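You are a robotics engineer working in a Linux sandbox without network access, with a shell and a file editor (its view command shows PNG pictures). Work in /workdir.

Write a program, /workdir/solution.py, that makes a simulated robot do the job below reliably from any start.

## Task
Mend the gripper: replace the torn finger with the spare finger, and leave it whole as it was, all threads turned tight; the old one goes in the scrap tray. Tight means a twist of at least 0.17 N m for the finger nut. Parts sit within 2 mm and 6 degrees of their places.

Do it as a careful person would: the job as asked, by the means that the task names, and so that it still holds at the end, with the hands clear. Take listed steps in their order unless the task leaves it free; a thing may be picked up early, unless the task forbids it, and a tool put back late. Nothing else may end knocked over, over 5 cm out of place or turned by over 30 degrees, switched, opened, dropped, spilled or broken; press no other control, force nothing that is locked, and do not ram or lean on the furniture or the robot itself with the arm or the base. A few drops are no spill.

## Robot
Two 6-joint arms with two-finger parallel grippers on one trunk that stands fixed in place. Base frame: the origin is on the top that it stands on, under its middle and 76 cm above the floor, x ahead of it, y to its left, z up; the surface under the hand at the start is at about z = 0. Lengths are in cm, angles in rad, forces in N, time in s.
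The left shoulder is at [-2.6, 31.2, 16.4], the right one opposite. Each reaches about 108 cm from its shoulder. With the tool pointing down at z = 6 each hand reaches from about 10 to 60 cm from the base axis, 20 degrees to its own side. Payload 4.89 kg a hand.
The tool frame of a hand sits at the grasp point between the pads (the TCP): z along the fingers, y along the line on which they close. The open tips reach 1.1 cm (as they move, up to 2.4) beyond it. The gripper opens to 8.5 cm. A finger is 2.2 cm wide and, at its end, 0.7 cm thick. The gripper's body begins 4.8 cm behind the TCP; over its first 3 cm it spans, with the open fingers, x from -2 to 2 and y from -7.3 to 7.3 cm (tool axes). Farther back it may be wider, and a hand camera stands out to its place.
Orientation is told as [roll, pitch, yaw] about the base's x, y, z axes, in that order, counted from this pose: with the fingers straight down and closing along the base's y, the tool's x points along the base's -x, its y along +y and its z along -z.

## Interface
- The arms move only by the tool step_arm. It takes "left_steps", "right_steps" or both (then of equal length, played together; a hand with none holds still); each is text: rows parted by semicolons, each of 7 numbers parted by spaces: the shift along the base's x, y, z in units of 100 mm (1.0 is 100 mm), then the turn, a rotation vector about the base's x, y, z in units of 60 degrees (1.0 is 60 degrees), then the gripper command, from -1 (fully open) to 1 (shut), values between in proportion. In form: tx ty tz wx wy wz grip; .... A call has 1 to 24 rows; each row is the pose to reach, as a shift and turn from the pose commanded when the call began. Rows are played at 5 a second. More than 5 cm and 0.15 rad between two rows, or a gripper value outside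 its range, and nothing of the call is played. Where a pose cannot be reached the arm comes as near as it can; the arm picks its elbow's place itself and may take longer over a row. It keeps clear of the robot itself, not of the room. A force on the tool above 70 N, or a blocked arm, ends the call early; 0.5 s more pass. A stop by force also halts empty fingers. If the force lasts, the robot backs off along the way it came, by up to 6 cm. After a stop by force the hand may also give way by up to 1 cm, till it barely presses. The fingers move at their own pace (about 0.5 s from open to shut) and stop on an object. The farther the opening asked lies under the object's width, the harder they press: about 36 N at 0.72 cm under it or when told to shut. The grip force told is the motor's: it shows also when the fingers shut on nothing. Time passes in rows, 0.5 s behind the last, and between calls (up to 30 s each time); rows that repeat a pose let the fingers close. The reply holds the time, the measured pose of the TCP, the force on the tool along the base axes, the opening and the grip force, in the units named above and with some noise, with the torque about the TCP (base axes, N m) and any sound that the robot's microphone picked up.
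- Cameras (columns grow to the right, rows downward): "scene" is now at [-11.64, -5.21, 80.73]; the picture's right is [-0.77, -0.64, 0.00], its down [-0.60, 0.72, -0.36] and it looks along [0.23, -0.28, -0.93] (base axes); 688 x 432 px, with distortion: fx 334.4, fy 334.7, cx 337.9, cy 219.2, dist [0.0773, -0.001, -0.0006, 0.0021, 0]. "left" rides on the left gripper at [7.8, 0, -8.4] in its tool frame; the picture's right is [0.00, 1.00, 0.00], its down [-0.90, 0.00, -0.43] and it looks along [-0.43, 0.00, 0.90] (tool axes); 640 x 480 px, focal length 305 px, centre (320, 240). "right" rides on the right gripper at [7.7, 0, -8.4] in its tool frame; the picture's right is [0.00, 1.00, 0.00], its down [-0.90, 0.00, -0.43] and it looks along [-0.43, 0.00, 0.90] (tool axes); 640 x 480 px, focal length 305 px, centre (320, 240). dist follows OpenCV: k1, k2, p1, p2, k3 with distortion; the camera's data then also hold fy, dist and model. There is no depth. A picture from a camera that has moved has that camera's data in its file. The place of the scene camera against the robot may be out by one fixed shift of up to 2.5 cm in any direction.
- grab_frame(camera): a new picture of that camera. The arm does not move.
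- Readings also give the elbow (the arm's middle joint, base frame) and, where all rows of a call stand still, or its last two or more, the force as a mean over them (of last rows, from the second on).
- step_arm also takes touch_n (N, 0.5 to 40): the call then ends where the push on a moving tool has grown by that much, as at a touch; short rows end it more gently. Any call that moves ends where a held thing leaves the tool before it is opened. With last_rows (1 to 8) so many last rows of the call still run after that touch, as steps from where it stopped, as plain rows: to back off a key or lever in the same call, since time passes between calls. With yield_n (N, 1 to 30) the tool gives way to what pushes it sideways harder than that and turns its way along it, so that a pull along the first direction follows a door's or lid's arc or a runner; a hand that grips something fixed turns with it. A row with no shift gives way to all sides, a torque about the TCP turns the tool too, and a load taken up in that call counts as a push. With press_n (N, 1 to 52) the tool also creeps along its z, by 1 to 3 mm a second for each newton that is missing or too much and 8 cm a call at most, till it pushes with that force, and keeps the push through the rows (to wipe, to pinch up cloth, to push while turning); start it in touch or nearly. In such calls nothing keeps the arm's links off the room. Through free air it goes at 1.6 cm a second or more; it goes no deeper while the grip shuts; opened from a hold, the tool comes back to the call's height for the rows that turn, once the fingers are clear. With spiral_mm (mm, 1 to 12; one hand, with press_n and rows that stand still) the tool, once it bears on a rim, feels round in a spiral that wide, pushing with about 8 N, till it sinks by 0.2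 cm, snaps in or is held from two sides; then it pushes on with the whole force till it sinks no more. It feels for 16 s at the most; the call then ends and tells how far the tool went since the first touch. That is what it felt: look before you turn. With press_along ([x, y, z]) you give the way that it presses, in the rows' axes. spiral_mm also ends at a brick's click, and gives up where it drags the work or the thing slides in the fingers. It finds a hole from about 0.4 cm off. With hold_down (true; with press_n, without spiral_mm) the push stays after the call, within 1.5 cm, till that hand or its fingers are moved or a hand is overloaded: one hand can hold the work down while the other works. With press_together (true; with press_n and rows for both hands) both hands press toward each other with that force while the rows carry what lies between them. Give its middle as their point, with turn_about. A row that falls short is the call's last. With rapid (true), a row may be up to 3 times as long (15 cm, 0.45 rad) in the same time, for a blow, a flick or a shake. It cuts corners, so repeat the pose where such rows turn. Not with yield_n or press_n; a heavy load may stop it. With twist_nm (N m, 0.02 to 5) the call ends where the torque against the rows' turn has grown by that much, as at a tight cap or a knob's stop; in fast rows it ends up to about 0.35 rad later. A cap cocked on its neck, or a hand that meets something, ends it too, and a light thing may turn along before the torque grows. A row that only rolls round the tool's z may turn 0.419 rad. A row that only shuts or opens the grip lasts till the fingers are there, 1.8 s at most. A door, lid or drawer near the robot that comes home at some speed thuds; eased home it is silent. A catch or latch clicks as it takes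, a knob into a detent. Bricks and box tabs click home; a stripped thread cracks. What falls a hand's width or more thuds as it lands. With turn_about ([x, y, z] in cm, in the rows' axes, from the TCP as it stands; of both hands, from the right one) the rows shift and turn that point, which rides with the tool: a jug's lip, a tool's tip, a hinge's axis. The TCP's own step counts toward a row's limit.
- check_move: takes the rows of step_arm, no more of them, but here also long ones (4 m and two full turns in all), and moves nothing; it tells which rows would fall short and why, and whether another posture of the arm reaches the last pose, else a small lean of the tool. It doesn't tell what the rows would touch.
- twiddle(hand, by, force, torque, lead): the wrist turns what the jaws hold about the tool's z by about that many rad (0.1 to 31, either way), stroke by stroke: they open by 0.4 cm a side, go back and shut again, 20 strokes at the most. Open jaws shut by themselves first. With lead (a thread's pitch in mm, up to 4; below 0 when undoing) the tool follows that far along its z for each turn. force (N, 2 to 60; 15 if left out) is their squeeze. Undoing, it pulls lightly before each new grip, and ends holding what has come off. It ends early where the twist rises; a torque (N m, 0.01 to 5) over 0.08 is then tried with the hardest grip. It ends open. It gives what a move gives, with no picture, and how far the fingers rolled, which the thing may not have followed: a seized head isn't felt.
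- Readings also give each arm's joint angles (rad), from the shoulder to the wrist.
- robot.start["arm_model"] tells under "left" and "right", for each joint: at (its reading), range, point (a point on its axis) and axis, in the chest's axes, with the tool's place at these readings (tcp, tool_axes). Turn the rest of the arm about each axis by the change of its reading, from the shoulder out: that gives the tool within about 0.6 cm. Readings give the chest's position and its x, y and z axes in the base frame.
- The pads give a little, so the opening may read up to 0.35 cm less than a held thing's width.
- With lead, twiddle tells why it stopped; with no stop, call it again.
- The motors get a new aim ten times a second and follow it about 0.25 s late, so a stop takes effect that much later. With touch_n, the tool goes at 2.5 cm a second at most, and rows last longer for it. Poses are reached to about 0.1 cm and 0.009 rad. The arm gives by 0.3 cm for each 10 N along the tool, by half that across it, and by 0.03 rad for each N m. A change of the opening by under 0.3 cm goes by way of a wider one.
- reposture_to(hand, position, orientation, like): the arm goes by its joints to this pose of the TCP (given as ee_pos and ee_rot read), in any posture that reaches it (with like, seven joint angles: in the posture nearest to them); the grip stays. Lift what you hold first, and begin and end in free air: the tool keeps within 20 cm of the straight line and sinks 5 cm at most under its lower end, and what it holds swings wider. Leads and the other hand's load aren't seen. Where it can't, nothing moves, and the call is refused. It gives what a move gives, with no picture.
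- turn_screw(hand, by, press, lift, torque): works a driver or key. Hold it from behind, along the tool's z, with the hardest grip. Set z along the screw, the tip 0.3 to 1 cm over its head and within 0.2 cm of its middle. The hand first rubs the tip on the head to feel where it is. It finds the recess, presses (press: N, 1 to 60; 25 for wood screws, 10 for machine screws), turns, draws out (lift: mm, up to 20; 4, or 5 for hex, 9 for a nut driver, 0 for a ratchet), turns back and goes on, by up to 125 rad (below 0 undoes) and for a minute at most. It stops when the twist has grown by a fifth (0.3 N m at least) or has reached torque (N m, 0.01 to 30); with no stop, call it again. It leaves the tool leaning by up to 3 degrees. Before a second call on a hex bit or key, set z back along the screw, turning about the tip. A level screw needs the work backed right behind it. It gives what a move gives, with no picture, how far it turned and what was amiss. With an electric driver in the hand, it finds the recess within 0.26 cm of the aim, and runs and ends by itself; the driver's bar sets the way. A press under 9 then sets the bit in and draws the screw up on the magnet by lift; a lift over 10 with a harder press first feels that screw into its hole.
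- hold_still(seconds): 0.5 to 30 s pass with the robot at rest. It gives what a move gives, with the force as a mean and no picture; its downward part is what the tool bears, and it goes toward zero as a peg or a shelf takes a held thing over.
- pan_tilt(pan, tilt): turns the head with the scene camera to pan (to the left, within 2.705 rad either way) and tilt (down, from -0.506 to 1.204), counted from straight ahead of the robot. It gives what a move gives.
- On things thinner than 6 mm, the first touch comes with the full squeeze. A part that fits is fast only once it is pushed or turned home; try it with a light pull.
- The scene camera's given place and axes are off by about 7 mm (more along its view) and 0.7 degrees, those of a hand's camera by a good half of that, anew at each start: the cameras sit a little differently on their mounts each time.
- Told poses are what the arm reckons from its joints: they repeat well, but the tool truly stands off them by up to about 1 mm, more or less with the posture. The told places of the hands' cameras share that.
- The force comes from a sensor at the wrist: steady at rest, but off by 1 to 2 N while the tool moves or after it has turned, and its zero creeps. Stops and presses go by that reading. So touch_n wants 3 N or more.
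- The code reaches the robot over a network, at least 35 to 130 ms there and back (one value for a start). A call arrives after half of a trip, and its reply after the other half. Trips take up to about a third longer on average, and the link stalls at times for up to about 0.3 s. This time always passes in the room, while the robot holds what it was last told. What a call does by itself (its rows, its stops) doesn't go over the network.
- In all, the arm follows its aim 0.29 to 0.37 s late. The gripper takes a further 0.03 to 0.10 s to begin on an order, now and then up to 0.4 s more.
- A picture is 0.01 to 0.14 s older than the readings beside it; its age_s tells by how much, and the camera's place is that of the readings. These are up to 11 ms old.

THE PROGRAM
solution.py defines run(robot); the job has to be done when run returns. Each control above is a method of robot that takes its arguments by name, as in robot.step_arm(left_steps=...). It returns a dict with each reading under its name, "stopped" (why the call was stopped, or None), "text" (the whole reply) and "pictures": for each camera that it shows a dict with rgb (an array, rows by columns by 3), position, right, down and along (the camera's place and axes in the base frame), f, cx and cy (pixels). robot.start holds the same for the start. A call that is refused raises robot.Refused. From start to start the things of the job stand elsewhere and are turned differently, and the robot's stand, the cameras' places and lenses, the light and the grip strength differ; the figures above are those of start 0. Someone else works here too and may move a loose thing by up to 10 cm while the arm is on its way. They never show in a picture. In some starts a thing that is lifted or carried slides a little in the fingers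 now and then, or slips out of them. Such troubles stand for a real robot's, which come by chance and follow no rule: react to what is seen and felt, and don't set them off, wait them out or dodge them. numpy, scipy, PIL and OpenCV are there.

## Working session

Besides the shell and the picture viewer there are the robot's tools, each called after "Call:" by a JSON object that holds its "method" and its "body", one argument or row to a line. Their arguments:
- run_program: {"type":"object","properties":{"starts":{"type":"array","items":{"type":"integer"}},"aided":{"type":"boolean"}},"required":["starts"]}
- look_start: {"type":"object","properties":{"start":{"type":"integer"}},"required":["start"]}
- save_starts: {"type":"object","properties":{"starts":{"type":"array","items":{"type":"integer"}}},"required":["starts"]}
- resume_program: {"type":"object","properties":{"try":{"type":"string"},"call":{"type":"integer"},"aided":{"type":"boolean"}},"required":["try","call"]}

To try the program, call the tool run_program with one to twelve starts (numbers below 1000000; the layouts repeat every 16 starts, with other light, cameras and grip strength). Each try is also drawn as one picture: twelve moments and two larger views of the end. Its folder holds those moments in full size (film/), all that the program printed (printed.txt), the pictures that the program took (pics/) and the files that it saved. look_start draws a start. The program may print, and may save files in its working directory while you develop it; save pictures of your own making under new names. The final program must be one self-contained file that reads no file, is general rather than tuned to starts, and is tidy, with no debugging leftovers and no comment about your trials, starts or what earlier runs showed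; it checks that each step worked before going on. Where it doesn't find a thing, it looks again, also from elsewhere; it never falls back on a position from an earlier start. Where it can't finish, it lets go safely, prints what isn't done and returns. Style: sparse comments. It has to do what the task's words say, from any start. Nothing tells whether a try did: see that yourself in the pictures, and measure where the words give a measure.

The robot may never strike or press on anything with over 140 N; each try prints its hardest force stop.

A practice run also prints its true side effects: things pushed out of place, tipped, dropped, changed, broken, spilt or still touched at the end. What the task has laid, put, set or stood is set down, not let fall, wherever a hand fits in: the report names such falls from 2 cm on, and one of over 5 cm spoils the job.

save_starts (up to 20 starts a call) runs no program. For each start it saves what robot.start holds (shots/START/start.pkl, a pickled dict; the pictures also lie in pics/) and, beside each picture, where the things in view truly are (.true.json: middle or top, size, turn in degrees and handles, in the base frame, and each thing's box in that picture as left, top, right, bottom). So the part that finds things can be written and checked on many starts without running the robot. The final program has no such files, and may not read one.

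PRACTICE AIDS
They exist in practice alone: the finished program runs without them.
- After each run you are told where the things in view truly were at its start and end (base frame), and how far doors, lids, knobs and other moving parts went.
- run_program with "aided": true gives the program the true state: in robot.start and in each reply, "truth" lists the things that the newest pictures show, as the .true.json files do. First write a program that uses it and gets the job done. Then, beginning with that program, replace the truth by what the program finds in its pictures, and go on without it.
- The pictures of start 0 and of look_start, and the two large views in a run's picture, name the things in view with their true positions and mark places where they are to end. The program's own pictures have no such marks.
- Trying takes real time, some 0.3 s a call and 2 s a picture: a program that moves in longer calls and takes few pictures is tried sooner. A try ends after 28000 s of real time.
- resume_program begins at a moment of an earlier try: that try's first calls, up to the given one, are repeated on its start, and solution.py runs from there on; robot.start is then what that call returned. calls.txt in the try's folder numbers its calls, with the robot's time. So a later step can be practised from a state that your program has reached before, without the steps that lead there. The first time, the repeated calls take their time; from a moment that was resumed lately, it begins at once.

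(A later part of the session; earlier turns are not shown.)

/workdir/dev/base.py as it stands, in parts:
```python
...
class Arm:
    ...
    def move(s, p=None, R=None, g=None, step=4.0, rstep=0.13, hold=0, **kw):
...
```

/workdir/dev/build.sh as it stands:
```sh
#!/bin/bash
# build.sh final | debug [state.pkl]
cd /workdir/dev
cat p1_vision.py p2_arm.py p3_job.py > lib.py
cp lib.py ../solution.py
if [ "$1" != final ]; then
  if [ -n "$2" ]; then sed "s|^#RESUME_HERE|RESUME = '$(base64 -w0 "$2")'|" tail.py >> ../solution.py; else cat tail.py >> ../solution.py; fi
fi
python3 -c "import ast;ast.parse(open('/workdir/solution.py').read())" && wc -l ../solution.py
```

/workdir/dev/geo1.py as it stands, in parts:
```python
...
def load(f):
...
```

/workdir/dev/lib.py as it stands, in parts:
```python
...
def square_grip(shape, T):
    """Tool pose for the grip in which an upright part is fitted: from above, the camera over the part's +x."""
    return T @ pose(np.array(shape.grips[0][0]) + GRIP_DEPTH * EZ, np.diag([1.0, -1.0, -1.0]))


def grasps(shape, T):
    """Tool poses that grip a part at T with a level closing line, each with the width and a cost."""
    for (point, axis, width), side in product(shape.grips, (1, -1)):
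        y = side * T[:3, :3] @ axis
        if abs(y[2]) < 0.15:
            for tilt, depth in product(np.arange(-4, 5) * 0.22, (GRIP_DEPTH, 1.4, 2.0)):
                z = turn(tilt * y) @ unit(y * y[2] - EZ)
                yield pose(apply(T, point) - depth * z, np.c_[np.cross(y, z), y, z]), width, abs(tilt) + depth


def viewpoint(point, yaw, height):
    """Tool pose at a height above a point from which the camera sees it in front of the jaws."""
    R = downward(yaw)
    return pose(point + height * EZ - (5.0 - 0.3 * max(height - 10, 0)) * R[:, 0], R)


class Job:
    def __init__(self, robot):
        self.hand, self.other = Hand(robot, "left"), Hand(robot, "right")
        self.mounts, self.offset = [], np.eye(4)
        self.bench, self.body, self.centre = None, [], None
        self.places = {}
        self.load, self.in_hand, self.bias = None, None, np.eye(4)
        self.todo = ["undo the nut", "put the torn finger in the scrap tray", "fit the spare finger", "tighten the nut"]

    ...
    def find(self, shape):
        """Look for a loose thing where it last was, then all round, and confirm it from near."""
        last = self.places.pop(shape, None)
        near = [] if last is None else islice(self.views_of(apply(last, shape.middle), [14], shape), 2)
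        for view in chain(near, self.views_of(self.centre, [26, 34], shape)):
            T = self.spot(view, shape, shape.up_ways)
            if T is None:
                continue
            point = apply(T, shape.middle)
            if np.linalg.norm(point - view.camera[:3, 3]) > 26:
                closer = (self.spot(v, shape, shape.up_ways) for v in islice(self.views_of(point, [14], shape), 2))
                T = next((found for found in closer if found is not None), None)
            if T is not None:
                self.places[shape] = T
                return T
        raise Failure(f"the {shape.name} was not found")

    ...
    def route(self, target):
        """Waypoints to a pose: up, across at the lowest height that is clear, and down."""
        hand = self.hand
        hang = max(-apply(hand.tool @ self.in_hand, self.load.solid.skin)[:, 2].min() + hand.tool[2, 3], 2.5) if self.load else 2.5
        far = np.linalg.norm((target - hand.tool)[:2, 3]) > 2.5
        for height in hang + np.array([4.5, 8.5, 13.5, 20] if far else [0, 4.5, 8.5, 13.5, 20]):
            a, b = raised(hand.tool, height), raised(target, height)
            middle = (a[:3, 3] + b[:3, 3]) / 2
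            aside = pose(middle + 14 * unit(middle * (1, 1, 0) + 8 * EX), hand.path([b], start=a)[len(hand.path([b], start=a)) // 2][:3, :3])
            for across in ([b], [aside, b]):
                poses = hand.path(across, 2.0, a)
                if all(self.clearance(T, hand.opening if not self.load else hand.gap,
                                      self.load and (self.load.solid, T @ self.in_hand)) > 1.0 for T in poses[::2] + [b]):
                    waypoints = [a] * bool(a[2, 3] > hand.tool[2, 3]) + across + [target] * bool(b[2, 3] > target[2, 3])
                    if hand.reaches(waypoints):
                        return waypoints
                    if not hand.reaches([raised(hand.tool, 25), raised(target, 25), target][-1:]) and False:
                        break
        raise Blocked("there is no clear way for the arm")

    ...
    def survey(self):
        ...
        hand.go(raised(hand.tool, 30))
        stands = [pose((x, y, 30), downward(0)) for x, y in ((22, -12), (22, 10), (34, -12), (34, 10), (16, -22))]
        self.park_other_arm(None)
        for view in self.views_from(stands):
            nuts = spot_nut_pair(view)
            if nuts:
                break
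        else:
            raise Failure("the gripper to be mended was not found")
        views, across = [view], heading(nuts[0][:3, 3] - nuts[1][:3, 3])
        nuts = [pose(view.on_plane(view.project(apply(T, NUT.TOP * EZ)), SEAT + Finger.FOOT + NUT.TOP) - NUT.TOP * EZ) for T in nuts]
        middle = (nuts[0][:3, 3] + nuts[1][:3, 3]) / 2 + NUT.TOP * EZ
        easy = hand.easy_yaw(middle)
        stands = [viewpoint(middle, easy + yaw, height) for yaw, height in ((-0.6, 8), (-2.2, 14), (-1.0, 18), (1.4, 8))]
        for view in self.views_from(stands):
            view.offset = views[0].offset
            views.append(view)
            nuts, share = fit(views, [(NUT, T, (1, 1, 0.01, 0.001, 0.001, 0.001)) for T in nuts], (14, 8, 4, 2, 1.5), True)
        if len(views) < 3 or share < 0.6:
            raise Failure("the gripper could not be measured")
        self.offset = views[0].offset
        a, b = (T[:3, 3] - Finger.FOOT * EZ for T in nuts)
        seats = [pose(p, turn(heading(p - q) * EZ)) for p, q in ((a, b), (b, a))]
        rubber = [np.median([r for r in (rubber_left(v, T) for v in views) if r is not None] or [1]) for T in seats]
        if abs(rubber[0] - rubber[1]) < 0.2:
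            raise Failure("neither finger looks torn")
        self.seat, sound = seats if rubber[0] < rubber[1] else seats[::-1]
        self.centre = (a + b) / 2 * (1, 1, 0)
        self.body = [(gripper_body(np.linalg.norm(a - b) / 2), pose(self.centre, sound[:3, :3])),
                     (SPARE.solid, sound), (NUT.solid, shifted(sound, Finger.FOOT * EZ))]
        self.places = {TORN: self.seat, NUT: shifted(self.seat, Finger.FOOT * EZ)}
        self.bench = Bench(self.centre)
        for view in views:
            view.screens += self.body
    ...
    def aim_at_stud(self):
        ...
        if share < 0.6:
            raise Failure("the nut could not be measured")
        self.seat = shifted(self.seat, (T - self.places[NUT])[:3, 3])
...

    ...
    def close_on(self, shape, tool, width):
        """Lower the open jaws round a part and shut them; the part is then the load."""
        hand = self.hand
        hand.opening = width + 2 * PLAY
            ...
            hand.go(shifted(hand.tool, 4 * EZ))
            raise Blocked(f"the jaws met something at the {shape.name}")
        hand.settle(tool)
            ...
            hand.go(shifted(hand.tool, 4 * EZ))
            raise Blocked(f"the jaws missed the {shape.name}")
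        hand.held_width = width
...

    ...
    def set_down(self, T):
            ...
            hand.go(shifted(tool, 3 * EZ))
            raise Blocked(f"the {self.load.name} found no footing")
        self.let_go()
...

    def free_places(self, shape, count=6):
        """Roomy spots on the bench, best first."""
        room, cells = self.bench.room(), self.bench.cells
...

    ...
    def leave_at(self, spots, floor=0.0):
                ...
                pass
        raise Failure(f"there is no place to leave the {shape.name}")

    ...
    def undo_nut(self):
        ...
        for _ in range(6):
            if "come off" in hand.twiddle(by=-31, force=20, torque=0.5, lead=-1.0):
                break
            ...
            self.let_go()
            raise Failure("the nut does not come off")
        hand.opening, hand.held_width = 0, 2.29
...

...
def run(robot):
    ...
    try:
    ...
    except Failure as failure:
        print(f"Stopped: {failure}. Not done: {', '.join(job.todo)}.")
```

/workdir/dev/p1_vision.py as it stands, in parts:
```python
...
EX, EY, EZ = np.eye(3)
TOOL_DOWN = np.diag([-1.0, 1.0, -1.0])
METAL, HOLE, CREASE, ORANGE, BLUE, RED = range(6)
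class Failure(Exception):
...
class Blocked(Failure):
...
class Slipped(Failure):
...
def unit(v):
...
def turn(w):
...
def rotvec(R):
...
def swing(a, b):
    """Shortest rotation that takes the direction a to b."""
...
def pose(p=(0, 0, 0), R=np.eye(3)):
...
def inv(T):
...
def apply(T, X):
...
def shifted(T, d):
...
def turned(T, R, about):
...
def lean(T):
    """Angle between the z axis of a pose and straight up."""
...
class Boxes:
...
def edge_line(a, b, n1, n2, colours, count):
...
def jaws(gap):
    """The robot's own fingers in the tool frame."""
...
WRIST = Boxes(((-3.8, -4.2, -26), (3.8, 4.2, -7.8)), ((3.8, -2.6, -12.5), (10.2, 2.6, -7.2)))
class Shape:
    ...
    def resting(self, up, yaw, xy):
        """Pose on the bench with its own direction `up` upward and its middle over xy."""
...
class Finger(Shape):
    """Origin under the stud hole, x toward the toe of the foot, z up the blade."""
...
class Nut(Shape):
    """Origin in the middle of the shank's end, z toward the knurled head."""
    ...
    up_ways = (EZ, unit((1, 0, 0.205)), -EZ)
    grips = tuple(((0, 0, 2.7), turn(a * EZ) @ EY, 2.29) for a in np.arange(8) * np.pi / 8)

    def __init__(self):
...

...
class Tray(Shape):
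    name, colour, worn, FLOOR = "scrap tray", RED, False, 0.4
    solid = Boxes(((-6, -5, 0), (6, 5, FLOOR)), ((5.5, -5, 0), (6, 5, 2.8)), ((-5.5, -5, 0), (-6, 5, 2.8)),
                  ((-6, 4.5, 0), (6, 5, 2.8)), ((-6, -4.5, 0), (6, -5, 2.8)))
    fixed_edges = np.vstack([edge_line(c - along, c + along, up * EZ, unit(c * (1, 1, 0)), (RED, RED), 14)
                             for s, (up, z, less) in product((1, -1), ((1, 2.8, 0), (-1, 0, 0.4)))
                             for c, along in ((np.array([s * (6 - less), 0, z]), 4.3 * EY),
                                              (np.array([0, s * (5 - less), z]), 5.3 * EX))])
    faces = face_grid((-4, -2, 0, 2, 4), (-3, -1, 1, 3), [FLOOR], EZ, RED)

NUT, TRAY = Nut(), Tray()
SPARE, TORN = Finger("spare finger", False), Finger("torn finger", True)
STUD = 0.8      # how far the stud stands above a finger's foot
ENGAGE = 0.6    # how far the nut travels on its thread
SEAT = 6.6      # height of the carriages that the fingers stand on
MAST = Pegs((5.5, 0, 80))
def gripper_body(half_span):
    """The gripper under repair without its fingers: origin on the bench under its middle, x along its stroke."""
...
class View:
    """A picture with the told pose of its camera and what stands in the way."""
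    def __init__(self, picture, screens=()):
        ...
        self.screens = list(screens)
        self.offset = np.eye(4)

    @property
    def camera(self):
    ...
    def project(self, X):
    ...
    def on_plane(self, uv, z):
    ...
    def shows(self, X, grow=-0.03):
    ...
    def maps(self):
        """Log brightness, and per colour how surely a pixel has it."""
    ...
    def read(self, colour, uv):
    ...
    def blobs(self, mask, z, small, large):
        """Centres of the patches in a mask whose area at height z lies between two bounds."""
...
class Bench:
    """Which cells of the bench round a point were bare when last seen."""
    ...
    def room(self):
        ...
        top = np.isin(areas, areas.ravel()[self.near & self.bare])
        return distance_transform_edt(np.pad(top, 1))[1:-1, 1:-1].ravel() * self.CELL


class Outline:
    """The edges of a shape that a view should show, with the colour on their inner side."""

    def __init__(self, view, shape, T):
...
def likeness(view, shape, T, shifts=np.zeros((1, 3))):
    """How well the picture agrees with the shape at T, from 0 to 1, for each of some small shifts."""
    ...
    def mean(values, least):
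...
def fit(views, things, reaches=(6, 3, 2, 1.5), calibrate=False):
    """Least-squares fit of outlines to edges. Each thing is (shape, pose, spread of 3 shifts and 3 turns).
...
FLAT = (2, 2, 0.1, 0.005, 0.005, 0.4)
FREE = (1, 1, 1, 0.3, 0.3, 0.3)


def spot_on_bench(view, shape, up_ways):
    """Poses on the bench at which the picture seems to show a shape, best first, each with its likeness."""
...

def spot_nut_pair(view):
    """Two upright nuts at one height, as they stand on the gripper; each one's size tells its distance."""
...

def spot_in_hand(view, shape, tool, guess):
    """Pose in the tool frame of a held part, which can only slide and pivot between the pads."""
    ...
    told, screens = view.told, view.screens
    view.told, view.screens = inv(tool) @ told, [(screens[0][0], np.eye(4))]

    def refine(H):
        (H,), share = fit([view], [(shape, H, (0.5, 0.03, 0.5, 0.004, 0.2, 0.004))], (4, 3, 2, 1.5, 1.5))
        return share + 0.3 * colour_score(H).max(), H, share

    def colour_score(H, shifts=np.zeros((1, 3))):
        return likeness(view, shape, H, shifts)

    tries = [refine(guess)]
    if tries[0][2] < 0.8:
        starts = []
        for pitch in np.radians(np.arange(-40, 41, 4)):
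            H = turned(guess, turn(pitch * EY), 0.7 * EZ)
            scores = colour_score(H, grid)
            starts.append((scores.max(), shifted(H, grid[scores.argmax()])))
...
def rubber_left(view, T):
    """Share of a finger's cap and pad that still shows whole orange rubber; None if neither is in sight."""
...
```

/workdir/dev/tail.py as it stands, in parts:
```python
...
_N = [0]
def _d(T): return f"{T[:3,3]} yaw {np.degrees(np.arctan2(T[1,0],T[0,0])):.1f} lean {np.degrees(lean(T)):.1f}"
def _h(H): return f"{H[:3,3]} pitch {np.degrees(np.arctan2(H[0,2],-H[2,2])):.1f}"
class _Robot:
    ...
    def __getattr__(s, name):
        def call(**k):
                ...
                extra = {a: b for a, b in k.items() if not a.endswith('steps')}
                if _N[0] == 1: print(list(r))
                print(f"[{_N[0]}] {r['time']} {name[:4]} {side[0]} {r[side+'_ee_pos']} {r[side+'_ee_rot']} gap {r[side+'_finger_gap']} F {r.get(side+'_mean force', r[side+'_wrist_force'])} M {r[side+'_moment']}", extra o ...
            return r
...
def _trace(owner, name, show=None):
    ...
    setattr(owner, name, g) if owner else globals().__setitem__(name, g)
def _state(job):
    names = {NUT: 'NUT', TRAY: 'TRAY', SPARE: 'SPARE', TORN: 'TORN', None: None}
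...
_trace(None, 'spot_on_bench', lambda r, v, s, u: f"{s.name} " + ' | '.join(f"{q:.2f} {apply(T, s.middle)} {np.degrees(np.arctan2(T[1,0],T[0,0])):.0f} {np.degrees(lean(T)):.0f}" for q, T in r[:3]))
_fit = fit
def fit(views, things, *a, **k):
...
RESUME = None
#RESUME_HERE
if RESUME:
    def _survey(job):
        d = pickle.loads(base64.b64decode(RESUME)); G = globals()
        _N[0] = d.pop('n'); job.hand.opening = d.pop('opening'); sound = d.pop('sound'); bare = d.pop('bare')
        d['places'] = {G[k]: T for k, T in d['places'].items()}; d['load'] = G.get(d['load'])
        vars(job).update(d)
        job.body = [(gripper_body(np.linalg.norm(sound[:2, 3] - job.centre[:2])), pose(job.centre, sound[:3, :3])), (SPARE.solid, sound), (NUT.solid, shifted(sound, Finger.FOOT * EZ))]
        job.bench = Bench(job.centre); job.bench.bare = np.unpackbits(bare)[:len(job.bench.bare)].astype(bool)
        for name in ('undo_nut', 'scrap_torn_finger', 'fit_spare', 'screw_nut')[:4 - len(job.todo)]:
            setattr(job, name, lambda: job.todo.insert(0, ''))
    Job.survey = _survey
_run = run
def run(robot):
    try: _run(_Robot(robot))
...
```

View /workdir/pics/a.png

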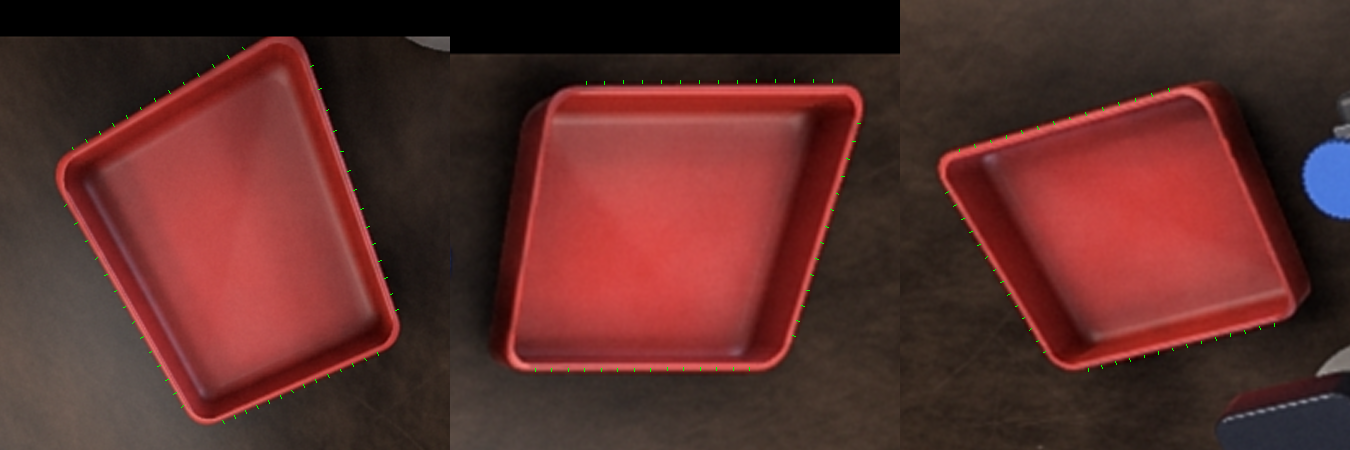

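```bash
cd /workdir && python3 - <<'E'
s=open('dev/p1_vision.py').read()
def rep(a,b):
    global s
    assert s.count(a)==1,(s.count(a),a)
    s=s.replace(a,b)
rep("""    solid = Boxes(((-6, -5, 0), (6, 5, FLOOR)), ((5.5, -5, 0), (6, 5, 2.8)), ((-5.5, -5, 0), (-6, 5, 2.8)),
                  ((-6, 4.5, 0), (6, 5, 2.8)), ((-6, -4.5, 0), (6, -5, 2.8)))
    fixed_edges = np.vstack([edge_line(c - along, c + along, up * EZ, unit(c * (1, 1, 0)), (RED, RED), 14)
                             for s, (up, z, less) in product((1, -1), ((1, 2.8, 0), (-1, 0, 0.4)))
                             for c, along in ((np.array([s * (6 - less), 0, z]), 4.3 * EY),
                                              (np.array([0, s * (5 - less), z]), 5.3 * EX))])
""","""    solid = Boxes(((-6, -5, 0), (6, 5, FLOOR)), ((5.5, -5, 0), (6, 5, RIM)), ((-5.5, -5, 0), (-6, 5, RIM)),
                  ((-6, 4.5, 0), (6, 5, RIM)), ((-6, -4.5, 0), (6, -5, RIM)))
    fixed_edges = np.vstack([edge_line(c - along, c + along, EZ, unit(c * (1, 1, 0)), (RED, RED), 14)
                             for c, along in ((np.array([6.05, 0, RIM]), 4.3 * EY), (np.array([-6.05, 0, RIM]), 4.3 * EY),
                                              (np.array([0, 5.05, RIM]), 5.3 * EX), (np.array([0, -5.05, RIM]), 5.3 * EX))])
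""")
rep("""    name, colour, worn, FLOOR = "scrap tray", RED, False, 0.4""","""    FLOOR, RIM = 0.4, 2.8
    name, colour, worn = "scrap tray", RED, False""")
rep("""    grips = tuple(((0, 0, 2.7), turn(a * EZ) @ EY, 2.29) for a in np.arange(8) * np.pi / 8)
""","""    grips = tuple(((0, 0, z), turn(a * EZ) @ EY, width)
                  for z, width in ((2.7, 2.29), (0.9, 1.38)) for a in np.arange(8) * np.pi / 8)
""")
a=s.index("def spot_on_bench"); b=s.index("def spot_nut_pair")
s=s[:a]+'''def spot_tray(view):
    """Poses at which the picture seems to show the tray, best first, each with its likeness."""
    found = []
    for contour in cv2.findContours(np.uint8(view.maps[RED] > 0.5), cv2.RETR_EXTERNAL, cv2.CHAIN_APPROX_SIMPLE)[0]:
        if cv2.contourArea(contour) > 400:
            rim = np.float32([view.on_plane(uv, TRAY.RIM)[:2] for uv in cv2.convexHull(contour)[:, 0]])
            xy, size, angle = cv2.minAreaRect(rim)
            if 5 < min(size) < 15 and max(size) < 19:
                whole = min(size) > 9.5 and max(size) > 11.5
                for yaw in np.radians([angle, angle + 90]):
                    (T,), share = fit([view], [(TRAY, TRAY.resting(EZ, yaw, np.array(xy)), FLAT)], (14, 8, 4, 2, 1.5))
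                    found.append((0.3 * likeness(view, TRAY, T)[0] + 0.7 * share ** 2 if whole else HINT, T))
    return sorted(found, key=lambda item: -item[0])


def spot_part(view, shape, floor=0.0):
    """Poses on the bench at which the picture seems to show a part, best first, each with its likeness."""
    seeds = [(uv, True) for uv in view.blobs(view.maps[shape.colour] > 0.5, 2.5, 0.2, 14)]
    if shape is not NUT:
        light = view.maps[METAL]
        ground = cv2.medianBlur(np.uint8(light * 40), 71) / 40
        seeds += [(uv, False) for uv in view.blobs((light > ground + 0.3) & (view.maps[ORANGE] < 0.5), 1, 1.5, 22)]
    grid = np.array([(x, y, 0) for x, y in product(np.linspace(-0.6, 0.6, 5), repeat=2)])
    found = []
    for (uv, coloured), up in product(seeds, shape.up_ways):
        point = view.on_plane(uv, 2.5)
        if np.linalg.norm(point - view.camera[:3, 3]) > 55 or not view.shows(point[None])[0]:
            continue
        anchor = shape.middle if shape is NUT else np.array([-4.6, 0, 4.2] if coloured else [-1.9, 0, 0.9])
        best = (-1, None)
        for yaw in np.arange(1 if shape is NUT and abs(up[2]) > 0.99 else shape.yaws) * 2 * np.pi / shape.yaws:
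            T = shifted(shape.resting(up, yaw, np.zeros(2)), floor * EZ)
            at = apply(T, anchor)
            T = shifted(T, view.on_plane(uv, at[2]) - at)
            scores = likeness(view, shape, T, grid)
            if scores.max() > best[0]:
                best = scores.max(), shifted(T, grid[scores.argmax()])
        if best[0] > 0.3:
            found.append(refit(view, shape, best[1]))
    return sorted(found, key=lambda item: -item[0])


def refit(view, shape, T, spread=FLAT):
    """Fit a part near a guess; returns its likeness and pose."""
    if shape is NUT and abs(T[2, 2]) > 0.99:
        spread = np.r_[spread[:5], 0.001]
    (T,), share = fit([view], [(shape, T, spread)])
    return 0.6 * likeness(view, shape, T)[0] + 0.4 * share, T


'''+s[b:]
rep("""FREE = (1, 1, 1, 0.3, 0.3, 0.3)
""","""FREE = (1, 1, 1, 0.3, 0.3, 0.3)
HINT, SURE = 0.55, 0.68    # likenesses that are worth a closer look, and that count as a find
""")
rep("""        return share + 0.3 * colour_score(H).max(), H, share

    def colour_score(H, shifts=np.zeros((1, 3))):
        return likeness(view, shape, H, shifts)

    tries = [refine(guess)]
    if tries[0][2] < 0.8:
""","""        return share + 0.3 * likeness(view, shape, H)[0], H, share

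    tries = [refine(guess)]
    if tries[0][2] < enough:
""")
rep("scores = colour_score(H, grid)","scores = likeness(view, shape, H, grid)")
rep("def spot_in_hand(view, shape, tool, guess):","def spot_in_hand(view, shape, guess, enough):")
rep("view.told, view.screens = inv(tool) @ told,","view.told, view.screens = inv(view.tool) @ told,")
rep("""        self.offset = np.eye(4)

    @property""","""        self.offset, self.tool = np.eye(4), None

    @property""")
rep("""        return distance_transform_edt(np.pad(top, 1))[1:-1, 1:-1].ravel() * self.CELL
""","""        return distance_transform_edt(np.pad(top, 1))[1:-1, 1:-1].ravel() * self.CELL

    def bare_under(self, X):
        i, j = np.clip(np.rint((X - self.cells[0])[:, :2] / self.CELL).astype(int), 0, self.COUNT - 1).T
        return self.bare[i * self.COUNT + j]
""")
open('dev/p1_vision.py','w').write(s)
E
cat > dev/p2_arm.py <<'E'


# ---------------------------------------------------------------- arm

OPEN = 8.5


def wrap(angle):
    return (angle + np.pi) % (2 * np.pi) - np.pi


def heading(v):
    return np.arctan2(v[1], v[0])


def downward(yaw):
    return turn(yaw * EZ) @ TOOL_DOWN


def raised(T, z):
    return shifted(T, max(z - T[2, 3], 0) * EZ)


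def apart(A, B):
    """Distance and angle between two poses."""
    return np.linalg.norm((A - B)[:3, 3]), np.linalg.norm(rotvec(A[:3, :3].T @ B[:3, :3]))


class Hand:
    """One arm. Rows count from the commanded pose, `aim`, which is tracked as a running mean of the readings."""

    def __init__(self, robot, side):
        self.robot, self.side = robot, side
        model = robot.start["arm_model"][side]
        self.base = np.array(model["point"][0]) * (1, 1, 0)
        self.sense = np.sign(model["axis"][0][2])
        self.opening, self.holding = OPEN, False
        self.note(robot.start)

    def note(self, reply, aim=None):
        side = self.side
        R = Rotation.from_euler("xyz", reply[f"{side}_ee_rot"]).as_matrix() @ TOOL_DOWN
        self.tool = pose(reply[f"{side}_ee_pos"], R)
        self.gap, self.joints = reply[f"{side}_finger_gap"], reply[f"{side}_joint angles"]
        self.force = np.array(reply.get(f"{side}_mean force", reply[f"{side}_wrist_force"]))
        if aim is None or reply["stopped"] or apart(aim, self.tool)[0] > 0.5:
            self.aim, self.samples = self.tool, 1
        elif apart(aim, self.aim)[0] > 1.5:
            self.samples = min(self.samples + 1, 8)
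            self.aim = pose(aim[:3, 3] + (self.tool - aim)[:3, 3] / self.samples,
                            turn(rotvec(R @ aim[:3, :3].T) / self.samples) @ aim[:3, :3])
        else:
            self.aim = aim
        if self.holding and self.gap < 0.5:
            self.holding = False
            raise Slipped("the part slipped out of the fingers")
        return reply["stopped"] or ""

    def easy_yaw(self, point):
        """The yaw at which the wrist is in the middle of its range with the tool at a point."""
        return self.sense * self.joints[0] + wrap(heading(point - self.base) - heading(self.tool[:3, 3] - self.base))

    def angles(self, T):
        """Tilt of the tool from straight down, and its yaw as the wrist has to wind to reach it."""
        tilt, easy = swing(-EZ, T[:3, 2]), self.easy_yaw(T[:3, 3])
        return np.r_[rotvec(tilt)[:2], easy + wrap(heading(tilt.T @ -T[:3, 0]) - easy)]

    def winding(self, T):
        return abs(self.angles(T)[2] - self.easy_yaw(T[:3, 3]))

    def path(self, waypoints, step=3.0, start=None):
        poses, a = [], self.aim if start is None else start
        for b in waypoints:
            u, v, d = self.angles(a), self.angles(b), b[:3, 3] - a[:3, 3]
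            count = int(max(np.linalg.norm(d) / step, np.linalg.norm(v - u) / 0.13)) + 1
            for s in np.arange(1, count + 1) / count:
                w = u + s * (v - u)
                poses.append(pose(a[:3, 3] + s * d, turn(w * (1, 1, 0)) @ downward(w[2])))
            a = b
        return poses

    def rows(self, poses):
        grip = np.clip(1 - 2 * self.opening / OPEN, -1, 1)
        rows = [np.r_[(T - self.aim)[:3, 3] / 10, rotvec(T[:3, :3] @ self.aim[:3, :3].T) / (np.pi / 3), grip] for T in poses]
        return {f"{self.side}_steps": "; ".join(" ".join(f"{x:.5f}" for x in row) for row in rows)}

    def check(self, waypoints):
        poses = self.path(waypoints)
        try:
            return self.robot.check_move(**self.rows(poses[::-max(3, len(poses) // 22 + 1)][::-1]))["text"]
        except self.robot.Refused:
            return ""

    def can_follow(self, waypoints):
        return "every row is in reach" in self.check(waypoints)

    def can_be_at(self, T):
        return self.winding(T) < 3.1 and "no clear posture" not in self.check([T])

    def play(self, poses, **options):
        """Follow the poses. Returns whether a stop asked for in the options ended the move."""
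        for i in range(0, len(poses), 22):
            part = poses[i:i + 22]
            stopped = self.note(self.robot.step_arm(**self.rows(part + part[-1:]), **options), part[-1])
            if stopped and options:
                return True
            distance, angle = apart(part[-1], self.tool)
            if stopped or distance > 1 or angle > 0.06:
                self.aim = self.tool
                raise Blocked(f"the {self.side} arm stopped short ({stopped or 'out of reach'})")
        return False

    def go(self, *waypoints, step=3.0, **options):
        return self.play(self.path(waypoints, step), **options)

    def lift(self, height, step=1.5):
        self.go(shifted(self.aim, height * EZ), step=step)

    def roll(self, angle, step, **options):
        angles = np.linspace(0, angle, int(abs(angle) / step) + 2)[1:]
        return self.play([self.aim @ pose(R=turn(a * EZ)) for a in angles], **options)

    def rest(self):
        self.play([self.aim] * 4)

    def set_opening(self, opening):
        self.opening, self.holding = opening, False
        self.rest()

    def twiddle(self, **how):
        self.holding = False
        stopped = self.note(self.robot.twiddle(hand=self.side, **how))
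        self.opening = self.gap
        return stopped

    def picture(self):
        return self.robot.grab_frame(camera=self.side)["pictures"][self.side]

    def park(self):
        """Fold the arm and swing it round to the back."""
        height, radius, wrist_offset, back = 50, 24, 13.3, 2.4
        self.go(raised(self.aim, height))
        out = (self.aim[:3, 3] - self.base) * (1, 1, 0)
        plane = heading(out) - np.arcsin(wrist_offset / np.linalg.norm(out))
        inward = turn(plane * EZ) @ (np.sqrt(radius ** 2 - wrist_offset ** 2), wrist_offset, self.aim[2, 3])
        folded = pose(self.base + inward, self.aim[:3, :3])
        self.go(folded, step=4.0)
        self.play([turned(folded, turn(a * EZ), self.base) for a in np.arange(0.13, back - self.joints[0], 0.13)])
E
cat > dev/p3_job.py <<'E'


# ---------------------------------------------------------------- job

GRIP_DEPTH = 0.7    # how far beyond the TCP a part is best held
PLAY = 0.8          # room left on each side of a part when the jaws open
TIGHT = 0.26        # N m
HEAD_WIDTH, FINGER_WIDTH = 2 * Nut.HEAD, 2 * Finger.HALF


def square_grip(shape, T):
    """Tool pose for the grip in which an upright part is fitted: from above, the camera over the part's +x."""
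    return T @ pose(np.array(shape.grips[0][0]) + GRIP_DEPTH * EZ, np.diag([1.0, -1.0, -1.0]))


def grasps(shape, T):
    """Tool poses that grip a part at T with a level closing line, each with the width and a cost."""
    for rank, ((point, axis, width), side) in enumerate(product(shape.grips, (1, -1))):
        y = side * T[:3, :3] @ axis
        if abs(y[2]) < 0.15:
            for tilt, depth, aside in product(np.arange(-6, 7) * 0.16, (GRIP_DEPTH, 1.4, 2.0), (0, 0.6)):
                z = turn(tilt * y) @ unit(y * y[2] - EZ)
                x = np.cross(y, z)
                tcp = apply(T, point) - depth * z + aside * np.sign(x[2]) * x
                cost = tilt ** 2 + 0.2 * depth + 0.2 * aside + 0.3 * (point != shape.grips[0][0])
                yield pose(tcp, np.c_[x, y, z]), width, cost


def viewpoint(point, yaw, height):
    """Tool pose at a height above a point from which the camera sees it in front of the jaws."""
    R = downward(yaw)
    return pose(point + height * EZ - (5.0 - 0.3 * max(height - 10, 0)) * R[:, 0], R)


def gap_between(a, A, b, B):
    if np.linalg.norm((A - B)[:2, 3]) > 35:
        return np.inf
    return min(b.distance(apply(inv(B) @ A, a.skin)).min(), a.distance(apply(inv(A) @ B, b.skin)).min())


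class Job:
    def __init__(self, robot):
        self.hand, self.other = Hand(robot, "left"), Hand(robot, "right")
        self.mounts, self.offset = [], np.eye(4)
        self.bench, self.body, self.centre, self.seat, self.sound = None, [], None, None, None
        self.places = {}
        self.load, self.in_hand, self.bias, self.share = None, None, None, 0.0
        self.todo = []

    # ------------------------------------------------------------ seeing

    def things(self, but=None):
        return self.body + [(shape.solid, T) for shape, T in self.places.items() if shape is not but]

    def look(self, at=None):
        """A picture, with the jaws and all that is on the gripper except `at` known to stand in the way."""
        view = View(self.hand.picture())
        if self.bench is None:
            self.mounts.append(inv(self.hand.tool) @ view.told)
        mounts = np.array(self.mounts)
        mount = pose(mounts[:, :3, 3].mean(0), Rotation.from_matrix(mounts[:, :3, :3]).mean().as_matrix())
        view.tool, view.offset = view.told @ inv(mount), self.offset
        screens = [(jaws(round(self.hand.gap, 1)), view.tool)] + self.body
        mounted = [(shape, T) for shape, T in self.places.items() if T[2, 3] > SEAT - 1]
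        if self.bench:
            held = [(self.load, view.tool @ self.in_hand)] if self.load else []
            view.screens = screens + [(shape.solid, T) for shape, T in mounted + held]
            self.bench.note(view)
        view.screens = screens + [(shape.solid, T) for shape, T in mounted if shape is not at]
        return view

    def views_from(self, poses, at=None):
        for T in poses:
            try:
                self.travel(T)
            except Blocked:
                continue
            yield self.look(at)

    def views_of(self, point, height, at=None, count=4):
        now = self.hand.angles(self.hand.aim)[2]
        yaws = sorted(self.hand.easy_yaw(point) + np.array([-2.3, -0.8, 0.8, 2.3]), key=lambda yaw: abs(yaw - now))
        return islice(self.views_from([viewpoint(point, yaw, height) for yaw in yaws], at), count)

    def spot(self, view, shape):
        """The best likeness of a loose thing in a view, and its pose."""
        for score, T in spot_tray(view) if shape is TRAY else spot_part(view, shape):
            rubber = rubber_left(view, T) if shape in (SPARE, TORN) else None
            if rubber is None or (rubber < 0.7) == shape.worn:
                return score, T
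        return 0.0, None

    def find(self, shape):
        """Look for a loose thing where it last was, then all round, and confirm it from near."""
        last = self.places.pop(shape, None)
        spots = [(self.centre, 27, 4)] + [(self.centre + d, 22, 2) for d in (-13 * EY, 10 * EX, -8 * EX, 18 * EY)]
        if last is not None:
            point = apply(last, shape.middle) * (1, 1, 0)
            spots = [(point, 15, 1), (point, 24, 3)] + spots
        tried = []
        for view in chain.from_iterable(self.views_of(point, height, shape, count) for point, height, count in spots):
            score, T = self.spot(view, shape)
            if score < HINT:
                continue
            point = apply(T, shape.middle) * (1, 1, 0)
            if score < SURE or np.linalg.norm(point - view.camera[:3, 3]) > 28:
                if any(np.linalg.norm(point - p) < 3 for p in tried):
                    continue
                tried.append(point)
                closer = (self.spot(v, shape) for v in self.views_of(point, 15, shape, 3 if score > SURE else 2))
                T = next((T for score, T in closer if score >= SURE), None)
            if T is not None:
                self.places[shape] = T
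                return T
        raise Failure(f"the {shape.name} was not found")

    # ------------------------------------------------------------ moving

    def clearance(self, tool, gap, but=None):
        """Least distance from the hand to the known things, with a little credit at the bench."""
        parts = (jaws(round(gap, 1)), WRIST)
        least = min(apply(tool, solid.skin)[:, 2].min() for solid in parts) + 0.3
        return min([least] + [gap_between(a, tool, b, B) for a in parts for b, B in self.things(but)])

    def clear(self, tool, margin):
        if self.load:
            T = tool @ self.in_hand
            if any(gap_between(self.load.solid, T, b, B) < 1.8 * margin for b, B in self.things() + [(MAST, np.eye(4))]):
                return False
        return all(self.clearance(tool, gap) > margin for gap in {round(self.hand.gap), round(max(self.hand.opening, self.hand.gap))})

    def route(self, target):
        """Waypoints to a pose: up, across at the lowest height that is clear, and down."""
        hand = self.hand
        hang = 2.5
        if self.load:
            hang = max(hang, *(-(apply(self.in_hand, self.load.solid.skin) @ T[2, :3]).min() for T in (hand.aim, target)))
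        near = apart(target, hand.aim)[0] < 3
        heights = sorted({max(hang + h, min(hand.aim[2, 3], target[2, 3])) for h in [0.5] * near + [4.5, 8.5, 14, 20]})
        for tries, (detour, height) in enumerate(product((0, 14), heights)):
            a, b = raised(hand.aim, height), raised(target, height)
            poses = hand.path([b], start=a)
            middle = poses[len(poses) // 2]
            across = [shifted(middle, detour * unit(middle[:3, 3] * (1, 1, 0) + 8 * EX)), b] if detour else [b]
            down = [target] if b[2, 3] > target[2, 3] else []
            if all(self.clear(T, 1.0) for T in hand.path(across, 2.0, a)[::-2]):
                if not all(self.clear(T, 0.25) for T in hand.path(down, 2.0, b)):
                    break
                waypoints = ([a] if a[2, 3] > hand.aim[2, 3] else []) + across + down
                if hand.can_follow(waypoints):
                    return waypoints
                if not hand.can_be_at(target):
                    break
        raise Blocked("there is no clear way for the arm")

    def travel(self, target):
        self.hand.go(*self.route(target))

    # ------------------------------------------------------------ survey

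    def survey(self):
        """Find the gripper, calibrate the hand's camera on its two nuts, and find the tray and the spare."""
        hand = self.hand
        self.other.park()
        stands = [pose((x, y, 30), downward(0)) for x, y in ((22, -12), (22, 10), (34, -12), (34, 10), (16, -22))]
        first, nuts = next(((v, nuts) for v in self.views_from(stands) if (nuts := spot_nut_pair(v))), (None, None))
        if not nuts:
            raise Failure("the gripper to be mended was not found")
        top = SEAT + Finger.FOOT + NUT.TOP
        nuts = [pose(first.on_plane(first.project(apply(T, NUT.TOP * EZ)), top) - NUT.TOP * EZ) for T in nuts]
        middle = (nuts[0][:3, 3] + nuts[1][:3, 3]) / 2 + NUT.TOP * EZ
        easy, views, share = hand.easy_yaw(middle), [first], 0.0
        for view in self.views_from([viewpoint(middle, easy + yaw, height)
                                     for yaw, height in ((-0.6, 8), (-2.2, 14), (-1.0, 18), (1.4, 8))]):
            view.offset = first.offset
            views.append(view)
            nuts, share = fit(views, [(NUT, T, (1, 1, 0.01, 0.001, 0.001, 0.001)) for T in nuts], (14, 8, 4, 2, 1.5), True)
        if len(views) < 3 or share < 0.6:
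            raise Failure("the gripper could not be measured")
        self.offset = first.offset
        a, b = (T[:3, 3] - Finger.FOOT * EZ for T in nuts)
        seats = [pose(p, turn(heading(p - q) * EZ)) for p, q in ((a, b), (b, a))]
        rubber = [np.median([r for v in views if (r := rubber_left(v, T)) is not None] or [1]) for T in seats]
        if abs(rubber[0] - rubber[1]) < 0.2:
            raise Failure("neither finger looks torn")
        self.seat, self.sound = seats if rubber[0] < rubber[1] else seats[::-1]
        self.centre = (a + b) / 2 * (1, 1, 0)
        self.body = [(gripper_body(np.linalg.norm(a - b) / 2), pose(self.centre, self.sound[:3, :3])),
                     (SPARE.solid, self.sound), (NUT.solid, shifted(self.sound, Finger.FOOT * EZ))]
        self.places = {TORN: self.seat, NUT: shifted(self.seat, Finger.FOOT * EZ)}
        self.bench = Bench(self.centre)
        for view in views:
            view.screens += self.things()
            self.bench.note(view)
        for shape in (TRAY, SPARE):
            T = next((T for score, T in (self.spot(v, shape) for v in views) if score > SURE), None)
            self.places[shape] = self.find(shape) if T is None else T
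        # The stud is measured by its nut from the very posture in which parts will be set on it.
        score, T = refit(self.look_at_stud(NUT), NUT, self.places[NUT], (0.3, 0.3, 0.001, 0.001, 0.001, 0.001))
        if score < SURE:
            raise Failure("the nut could not be measured")
        self.seat = shifted(self.seat, (T - self.places[NUT])[:3, 3])
        self.places.update({TORN: self.seat, NUT: shifted(self.seat, Finger.FOOT * EZ)})

    def look_at_stud(self, at):
        self.travel(shifted(square_grip(SPARE, self.seat), 4.2 * EZ))
        return self.look(at)

    # ------------------------------------------------------------ picking

    def grip(self, shape, tool, width, recheck=True):
        """Lower the open jaws round a part and shut them; the part is then the load."""
        hand = self.hand
        hand.opening = width + 2 * PLAY
        self.travel(shifted(tool, 4.2 * EZ))
        if recheck:
            score, T = refit(self.look(shape), shape, self.places[shape])
            if score < HINT:
                raise Blocked(f"the {shape.name} is no longer in its place")
            tool, self.places[shape] = T @ inv(self.places[shape]) @ tool, T
        if hand.go(shifted(tool, 3.5 * EZ), tool, step=0.5, touch_n=5):
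            raise Blocked(f"the jaws met something at the {shape.name}")
        hand.set_opening(0)
        if abs(hand.gap - width) > 0.25:
            hand.set_opening(max(hand.gap, width) + 2 * PLAY)
            raise Blocked(f"the jaws missed the {shape.name}")
        view = self.look(shape)
        self.load, self.in_hand, hand.holding = shape, inv(view.tool) @ self.places.pop(shape), True
        if shape is not NUT:
            R = self.in_hand[:3, :3]
            axis = R[:, np.abs(R[1]).argmax()]
            self.in_hand = turned(self.in_hand, swing(axis, np.sign(axis[1]) * EY), np.zeros(3))
        point = min((apply(self.in_hand, p) for p, _, w in shape.grips if w == width), key=np.linalg.norm)
        self.in_hand = shifted(self.in_hand, -point[1] * EY)
        # The part has not left its known place yet, which tells how far this kind of fit is off.
        seen, self.share = spot_in_hand(view, shape, self.in_hand, 0.0)
        self.bias = inv(seen) @ self.in_hand

    def check_load(self):
        """See where the load is in the jaws. Returns whether it could be seen well."""
        seen, share = spot_in_hand(self.look(), self.load, self.in_hand @ inv(self.bias), 0.72 * self.share)
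        if share < max(0.6 * self.share, 0.4):
            return False
        self.in_hand = seen @ self.bias
        return True

    def can_grip(self, shape, tool, width):
        ways = ((0, width), (0, width + 2 * PLAY), (2, width + 2 * PLAY), (5, width + 2 * PLAY))
        return (self.hand.winding(tool) < 3.0
                and all(self.clearance(shifted(tool, up * EZ), gap, shape) > 0.45 for up, gap in ways)
                and self.over_bare_bench(tool) and self.hand.can_be_at(tool))

    def over_bare_bench(self, tool):
        X = apply(tool, WRIST.skin)
        return self.bench.bare_under(X[X[:, 2] < 4]).all()

    def fetch(self, shape):
        """Take a loose part in the square grip, first standing it up or moving it clear where that is needed."""
        width = shape.grips[0][2]
        for _ in range(4):
            T = self.find(shape)
            if lean(T) < 0.1:
                turns = [T] if shape is SPARE else [pose(T[:3, 3], self.seat[:3, :3] @ turn(-a * EZ)) for a in np.arange(8) * np.pi / 4]
                for T in turns:
                    if self.can_grip(shape, square_grip(shape, T), width):
                        self.places[shape] = T
                        return self.grip(shape, square_grip(shape, T), width)
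            up = self.pick_up(shape, shape.up_ways[:1] + tuple(u for u in shape.up_ways[1:] if u @ T[2, :3] < 0.9))
            self.leave_at(self.free_spots(shape), up)
        raise Failure(f"the {shape.name} could not be stood up")

    def pick_up(self, shape, up_ways):
        """Grip a part anyhow so that it can be left one of some ways up; returns that way."""
        T = self.places[shape]
        for up in up_ways:
            goal, options = shape.resting(up, 0, np.zeros(2)), []
            for tool, width, cost in grasps(shape, T):
                there = goal @ inv(T) @ tool
                tilt = np.pi - lean(there)
                low = min(apply(P, solid.skin)[:, 2].min() for P in (tool, there) for solid in (jaws(round(width, 1)), WRIST))
                if abs(there[2, 1]) < 0.2 and tilt < 1.0 and low > 0.15 and self.fits_round(shape, inv(tool) @ T, width):
                    options.append((cost + tilt ** 2, tool, width))
            refused = []
            for _, tool, width in sorted(options, key=lambda option: option[0]):
                if all(apart(tool, other)[1] > 0.1 for other in refused):
                    if self.can_grip(shape, tool, width):
                        self.grip(shape, tool, width)
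                        return up
                    refused.append(tool)
        raise Failure(f"the {shape.name} lies where it cannot be gripped")

    @staticmethod
    def fits_round(shape, in_hand, width):
        """Whether the shut jaws touch a part only with their pads."""
        return jaws(round(width, 1)).distance(apply(in_hand, shape.solid.skin)).min() > -0.1

    # ------------------------------------------------------------ placing

    def let_go(self):
        hand = self.hand
        self.places[self.load], self.load = hand.tool @ self.in_hand, None
        hand.set_opening(hand.gap + 2 * PLAY)

    def set_down(self, T):
        """Lower the load to the pose T until it touches, and leave it there."""
        hand = self.hand
        self.travel(shifted(T, 3 * EZ) @ inv(self.in_hand))
        if self.load is not TORN and self.check_load():
            self.travel(shifted(T, 2 * EZ) @ inv(self.in_hand))
        tool = T @ inv(self.in_hand)
        touched = hand.go(shifted(tool, 1.2 * EZ), step=0.4, touch_n=3) or hand.go(shifted(tool, -0.9 * EZ), step=0.14, touch_n=3)
        if not touched:
            raise Blocked(f"the {self.load.name} found no footing")
        self.let_go()
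        hand.lift(4)

    def free_spots(self, shape, count=6):
        """Roomy spots on the bench, best first."""
        room, cells = self.bench.room(), self.bench.cells
        for solid, T in self.things() + [(MAST, np.eye(4))]:
            room = np.minimum(room, solid.distance(apply(inv(T), cells + 0.3 * EZ)))
        worth = np.minimum(room, 5.5) - 0.05 * np.linalg.norm(cells - self.seat[:3, 3] * (1, 1, 0), axis=1)
        worth[room < (2.5 if shape is NUT else 3.5)] = -np.inf
        for _ in range(count):
            if worth.max() == -np.inf:
                return
            best = cells[worth.argmax()]
            worth[np.linalg.norm(cells - best, axis=1) < 4] = -np.inf
            yield best[:2]

    def leave_at(self, spots, up=EZ, floor=0.0):
        """Set the load down at the first of some spots that works, turned so that it can be taken again."""
        hand, shape = self.hand, self.load
        for xy in spots:
            options = []
            for yaw in np.arange(16) * np.pi / 8:
                T = shifted(shape.resting(up, yaw, xy), floor * EZ)
                tool = T @ inv(self.in_hand)
                under_arm = self.bench.bare_under(apply(tool, np.outer(np.arange(6, 36, 2), -EZ)))
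                options.append((0.3 * abs(hand.angles(tool) - hand.angles(hand.aim))[2] - 2 * under_arm.mean(), T, tool))
            for _, T, tool in sorted(options, key=lambda option: option[0]):
                if hand.winding(tool) < 2.85 and self.can_grip(shape, tool, hand.gap):
                    if shape is not SPARE or up[2] < 0.9 or self.can_grip(shape, square_grip(shape, T), FINGER_WIDTH):
                        try:
                            return self.set_down(T)
                        except Blocked:
                            hand.lift(3)
                            break
        raise Failure(f"there is no place to leave the {shape.name}")

    def line_up(self, T):
        """Hold the load at T. The joints move in small steps, so try slight leans until one lands it well."""
        hand = self.hand
        across = np.cross(unit((T[:3, 3] - hand.base) * (1, 1, 0)), EZ)
        for tilt in (0, 0.002, -0.002, 0.001, -0.001, 0.003, -0.003, 0):
            tool = turned(T, turn(tilt * np.cross(across, EZ)), T[:3, 3]) @ inv(self.in_hand)
            hand.go(shifted(tool, 0.6 * EZ), tool)
            if abs((hand.tool @ self.in_hand - T)[:3, 3] @ across) < 0.025:
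                break

    def hover(self, T):
        """Bring the load in the square grip over T and see that it still sits well in the jaws."""
        shape = self.load
        self.travel(shifted(T, 1.0 * EZ) @ inv(self.in_hand))
        seen = self.check_load()
        distance, angle = apart(inv(self.in_hand), square_grip(shape, np.eye(4)))
        if not seen or distance > 1.2 or angle > 0.2:
            self.leave_at(self.free_spots(shape))
            raise Blocked(f"the {shape.name} keeps sliding in the jaws")
        self.line_up(T)

    # ------------------------------------------------------------ steps

    def nut_on_stud(self):
        guess = shifted(self.seat, (Finger.FOOT + ENGAGE / 2) * EZ)
        self.places.pop(NUT, None)
        score, T = refit(self.look_at_stud(NUT), NUT, guess, (0.05, 0.05, 0.5, 0.001, 0.001, 0.001))
        if score > SURE:
            self.places[NUT] = pose(np.r_[self.seat[:2, 3], np.clip(T[2, 3], guess[2, 3] - ENGAGE / 2, guess[2, 3] + ENGAGE / 2)], self.seat[:3, :3])
        return score > SURE

    def remove_nut(self, again):
        hand = self.hand
        if not self.load:
            hint = self.places[NUT]
            if again and not self.nut_on_stud():
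                self.places[NUT] = hint
                return self.find(NUT)
            self.grip(NUT, square_grip(NUT, self.places[NUT]), HEAD_WIDTH, recheck=False)
            self.places[NUT], self.load = hand.tool @ self.in_hand, None
            if not any("come off" in hand.twiddle(by=-31, force=20, torque=0.5, lead=-1.0) for _ in range(5)):
                raise Blocked("the nut does not come off")
            self.load, hand.opening, hand.holding = NUT, 0, True
            del self.places[NUT]
            hand.lift(3, step=0.7)
        self.check_load()
        self.leave_at(self.free_spots(NUT))

    def scrap_torn_finger(self, again):
        hand, up = self.hand, EZ
        if not self.load:
            self.find(TRAY)
            if not again:
                self.grip(TORN, square_grip(TORN, self.seat), FINGER_WIDTH, recheck=False)
                hand.lift(3, step=0.5)
            else:
                T = self.find(TORN)
                up = self.pick_up(TORN, [T[2, :3]])
        self.leave_at([self.places[TRAY][:2, 3]], up, TRAY.FLOOR)

    def fit_spare(self, again):
        hand = self.hand
        if not self.load:
            self.fetch(SPARE)
        stud_top = Finger.FOOT + STUD
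        dx, dy = ((-0.02, 0), (-0.08, 0), (0.04, 0), (-0.03, 0.06), (-0.03, -0.06))[again % 5]
        goal = self.seat @ pose((dx, dy, 0))
        self.hover(shifted(goal, (stud_top + 0.4) * EZ))
        before, height = self.in_hand, lambda: (hand.tool @ self.in_hand - self.seat)[2, 3]
        touched = hand.go(shifted(hand.aim, -0.9 * EZ), step=0.11, touch_n=3)
        self.check_load()
        if touched or apart(before, self.in_hand)[1] > 0.045:
            raise Blocked("the spare finger does not go onto the stud")
        for _ in range(4):
            if not hand.go(shifted(hand.aim, -(height() + 0.15) * EZ), step=0.11, touch_n=3) or height() < 0.1:
                break
            hand.rest()
            hand.go(shifted(hand.aim, np.clip(0.02 * hand.force * (1, 1, 0), -0.08, 0.08) + 0.15 * EZ))
        self.check_load()
        if height() > 0.4:
            raise Blocked("the spare finger does not go down on its seat")
        self.let_go()
        self.places[SPARE] = self.seat
        view = self.look_at_stud(SPARE)
        print("seated", refit(view, SPARE, self.seat, FREE))

    def screw_nut_on(self, again):
        hand = self.hand
        if not self.load:
            self.fetch(NUT)
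        entry = shifted(self.seat, (Finger.FOOT + ENGAGE) * EZ)
        self.hover(shifted(entry, 0.6 * EZ))
        hand.go(shifted(hand.aim, -1.1 * EZ), step=0.11, touch_n=3)
        print("nut at", (hand.tool @ self.in_hand)[:3, 3])
        hand.roll(5.0, 0.28, press_n=3)
        print("nut at", (hand.tool @ self.in_hand)[:3, 3])
        if not hand.go(shifted(hand.aim, 0.6 * EZ), step=0.11, touch_n=5):
            raise Blocked("the nut does not take the thread")
        self.places[NUT], self.load = entry, None
        for _ in range(5):
            if "rose" in hand.twiddle(by=31, force=15, torque=TIGHT, lead=1.0):
                break
        hand.set_opening(0)
        print("twist", hand.roll(0.3, 0.013, twist_nm=0.22))
        hand.set_opening(HEAD_WIDTH + 2 * PLAY)
        hand.lift(4)
        print("on stud", self.nut_on_stud(), self.places.get(NUT))

    def recover(self):
        """After a mishap, note what was lost and lift the hand clear."""
        hand = self.hand
        if self.load and not hand.holding:
            self.places[self.load] = self.load.resting(EZ, 0, apply(hand.tool @ self.in_hand, self.load.middle)[:2])
            hand.opening, self.load = 3.5, None
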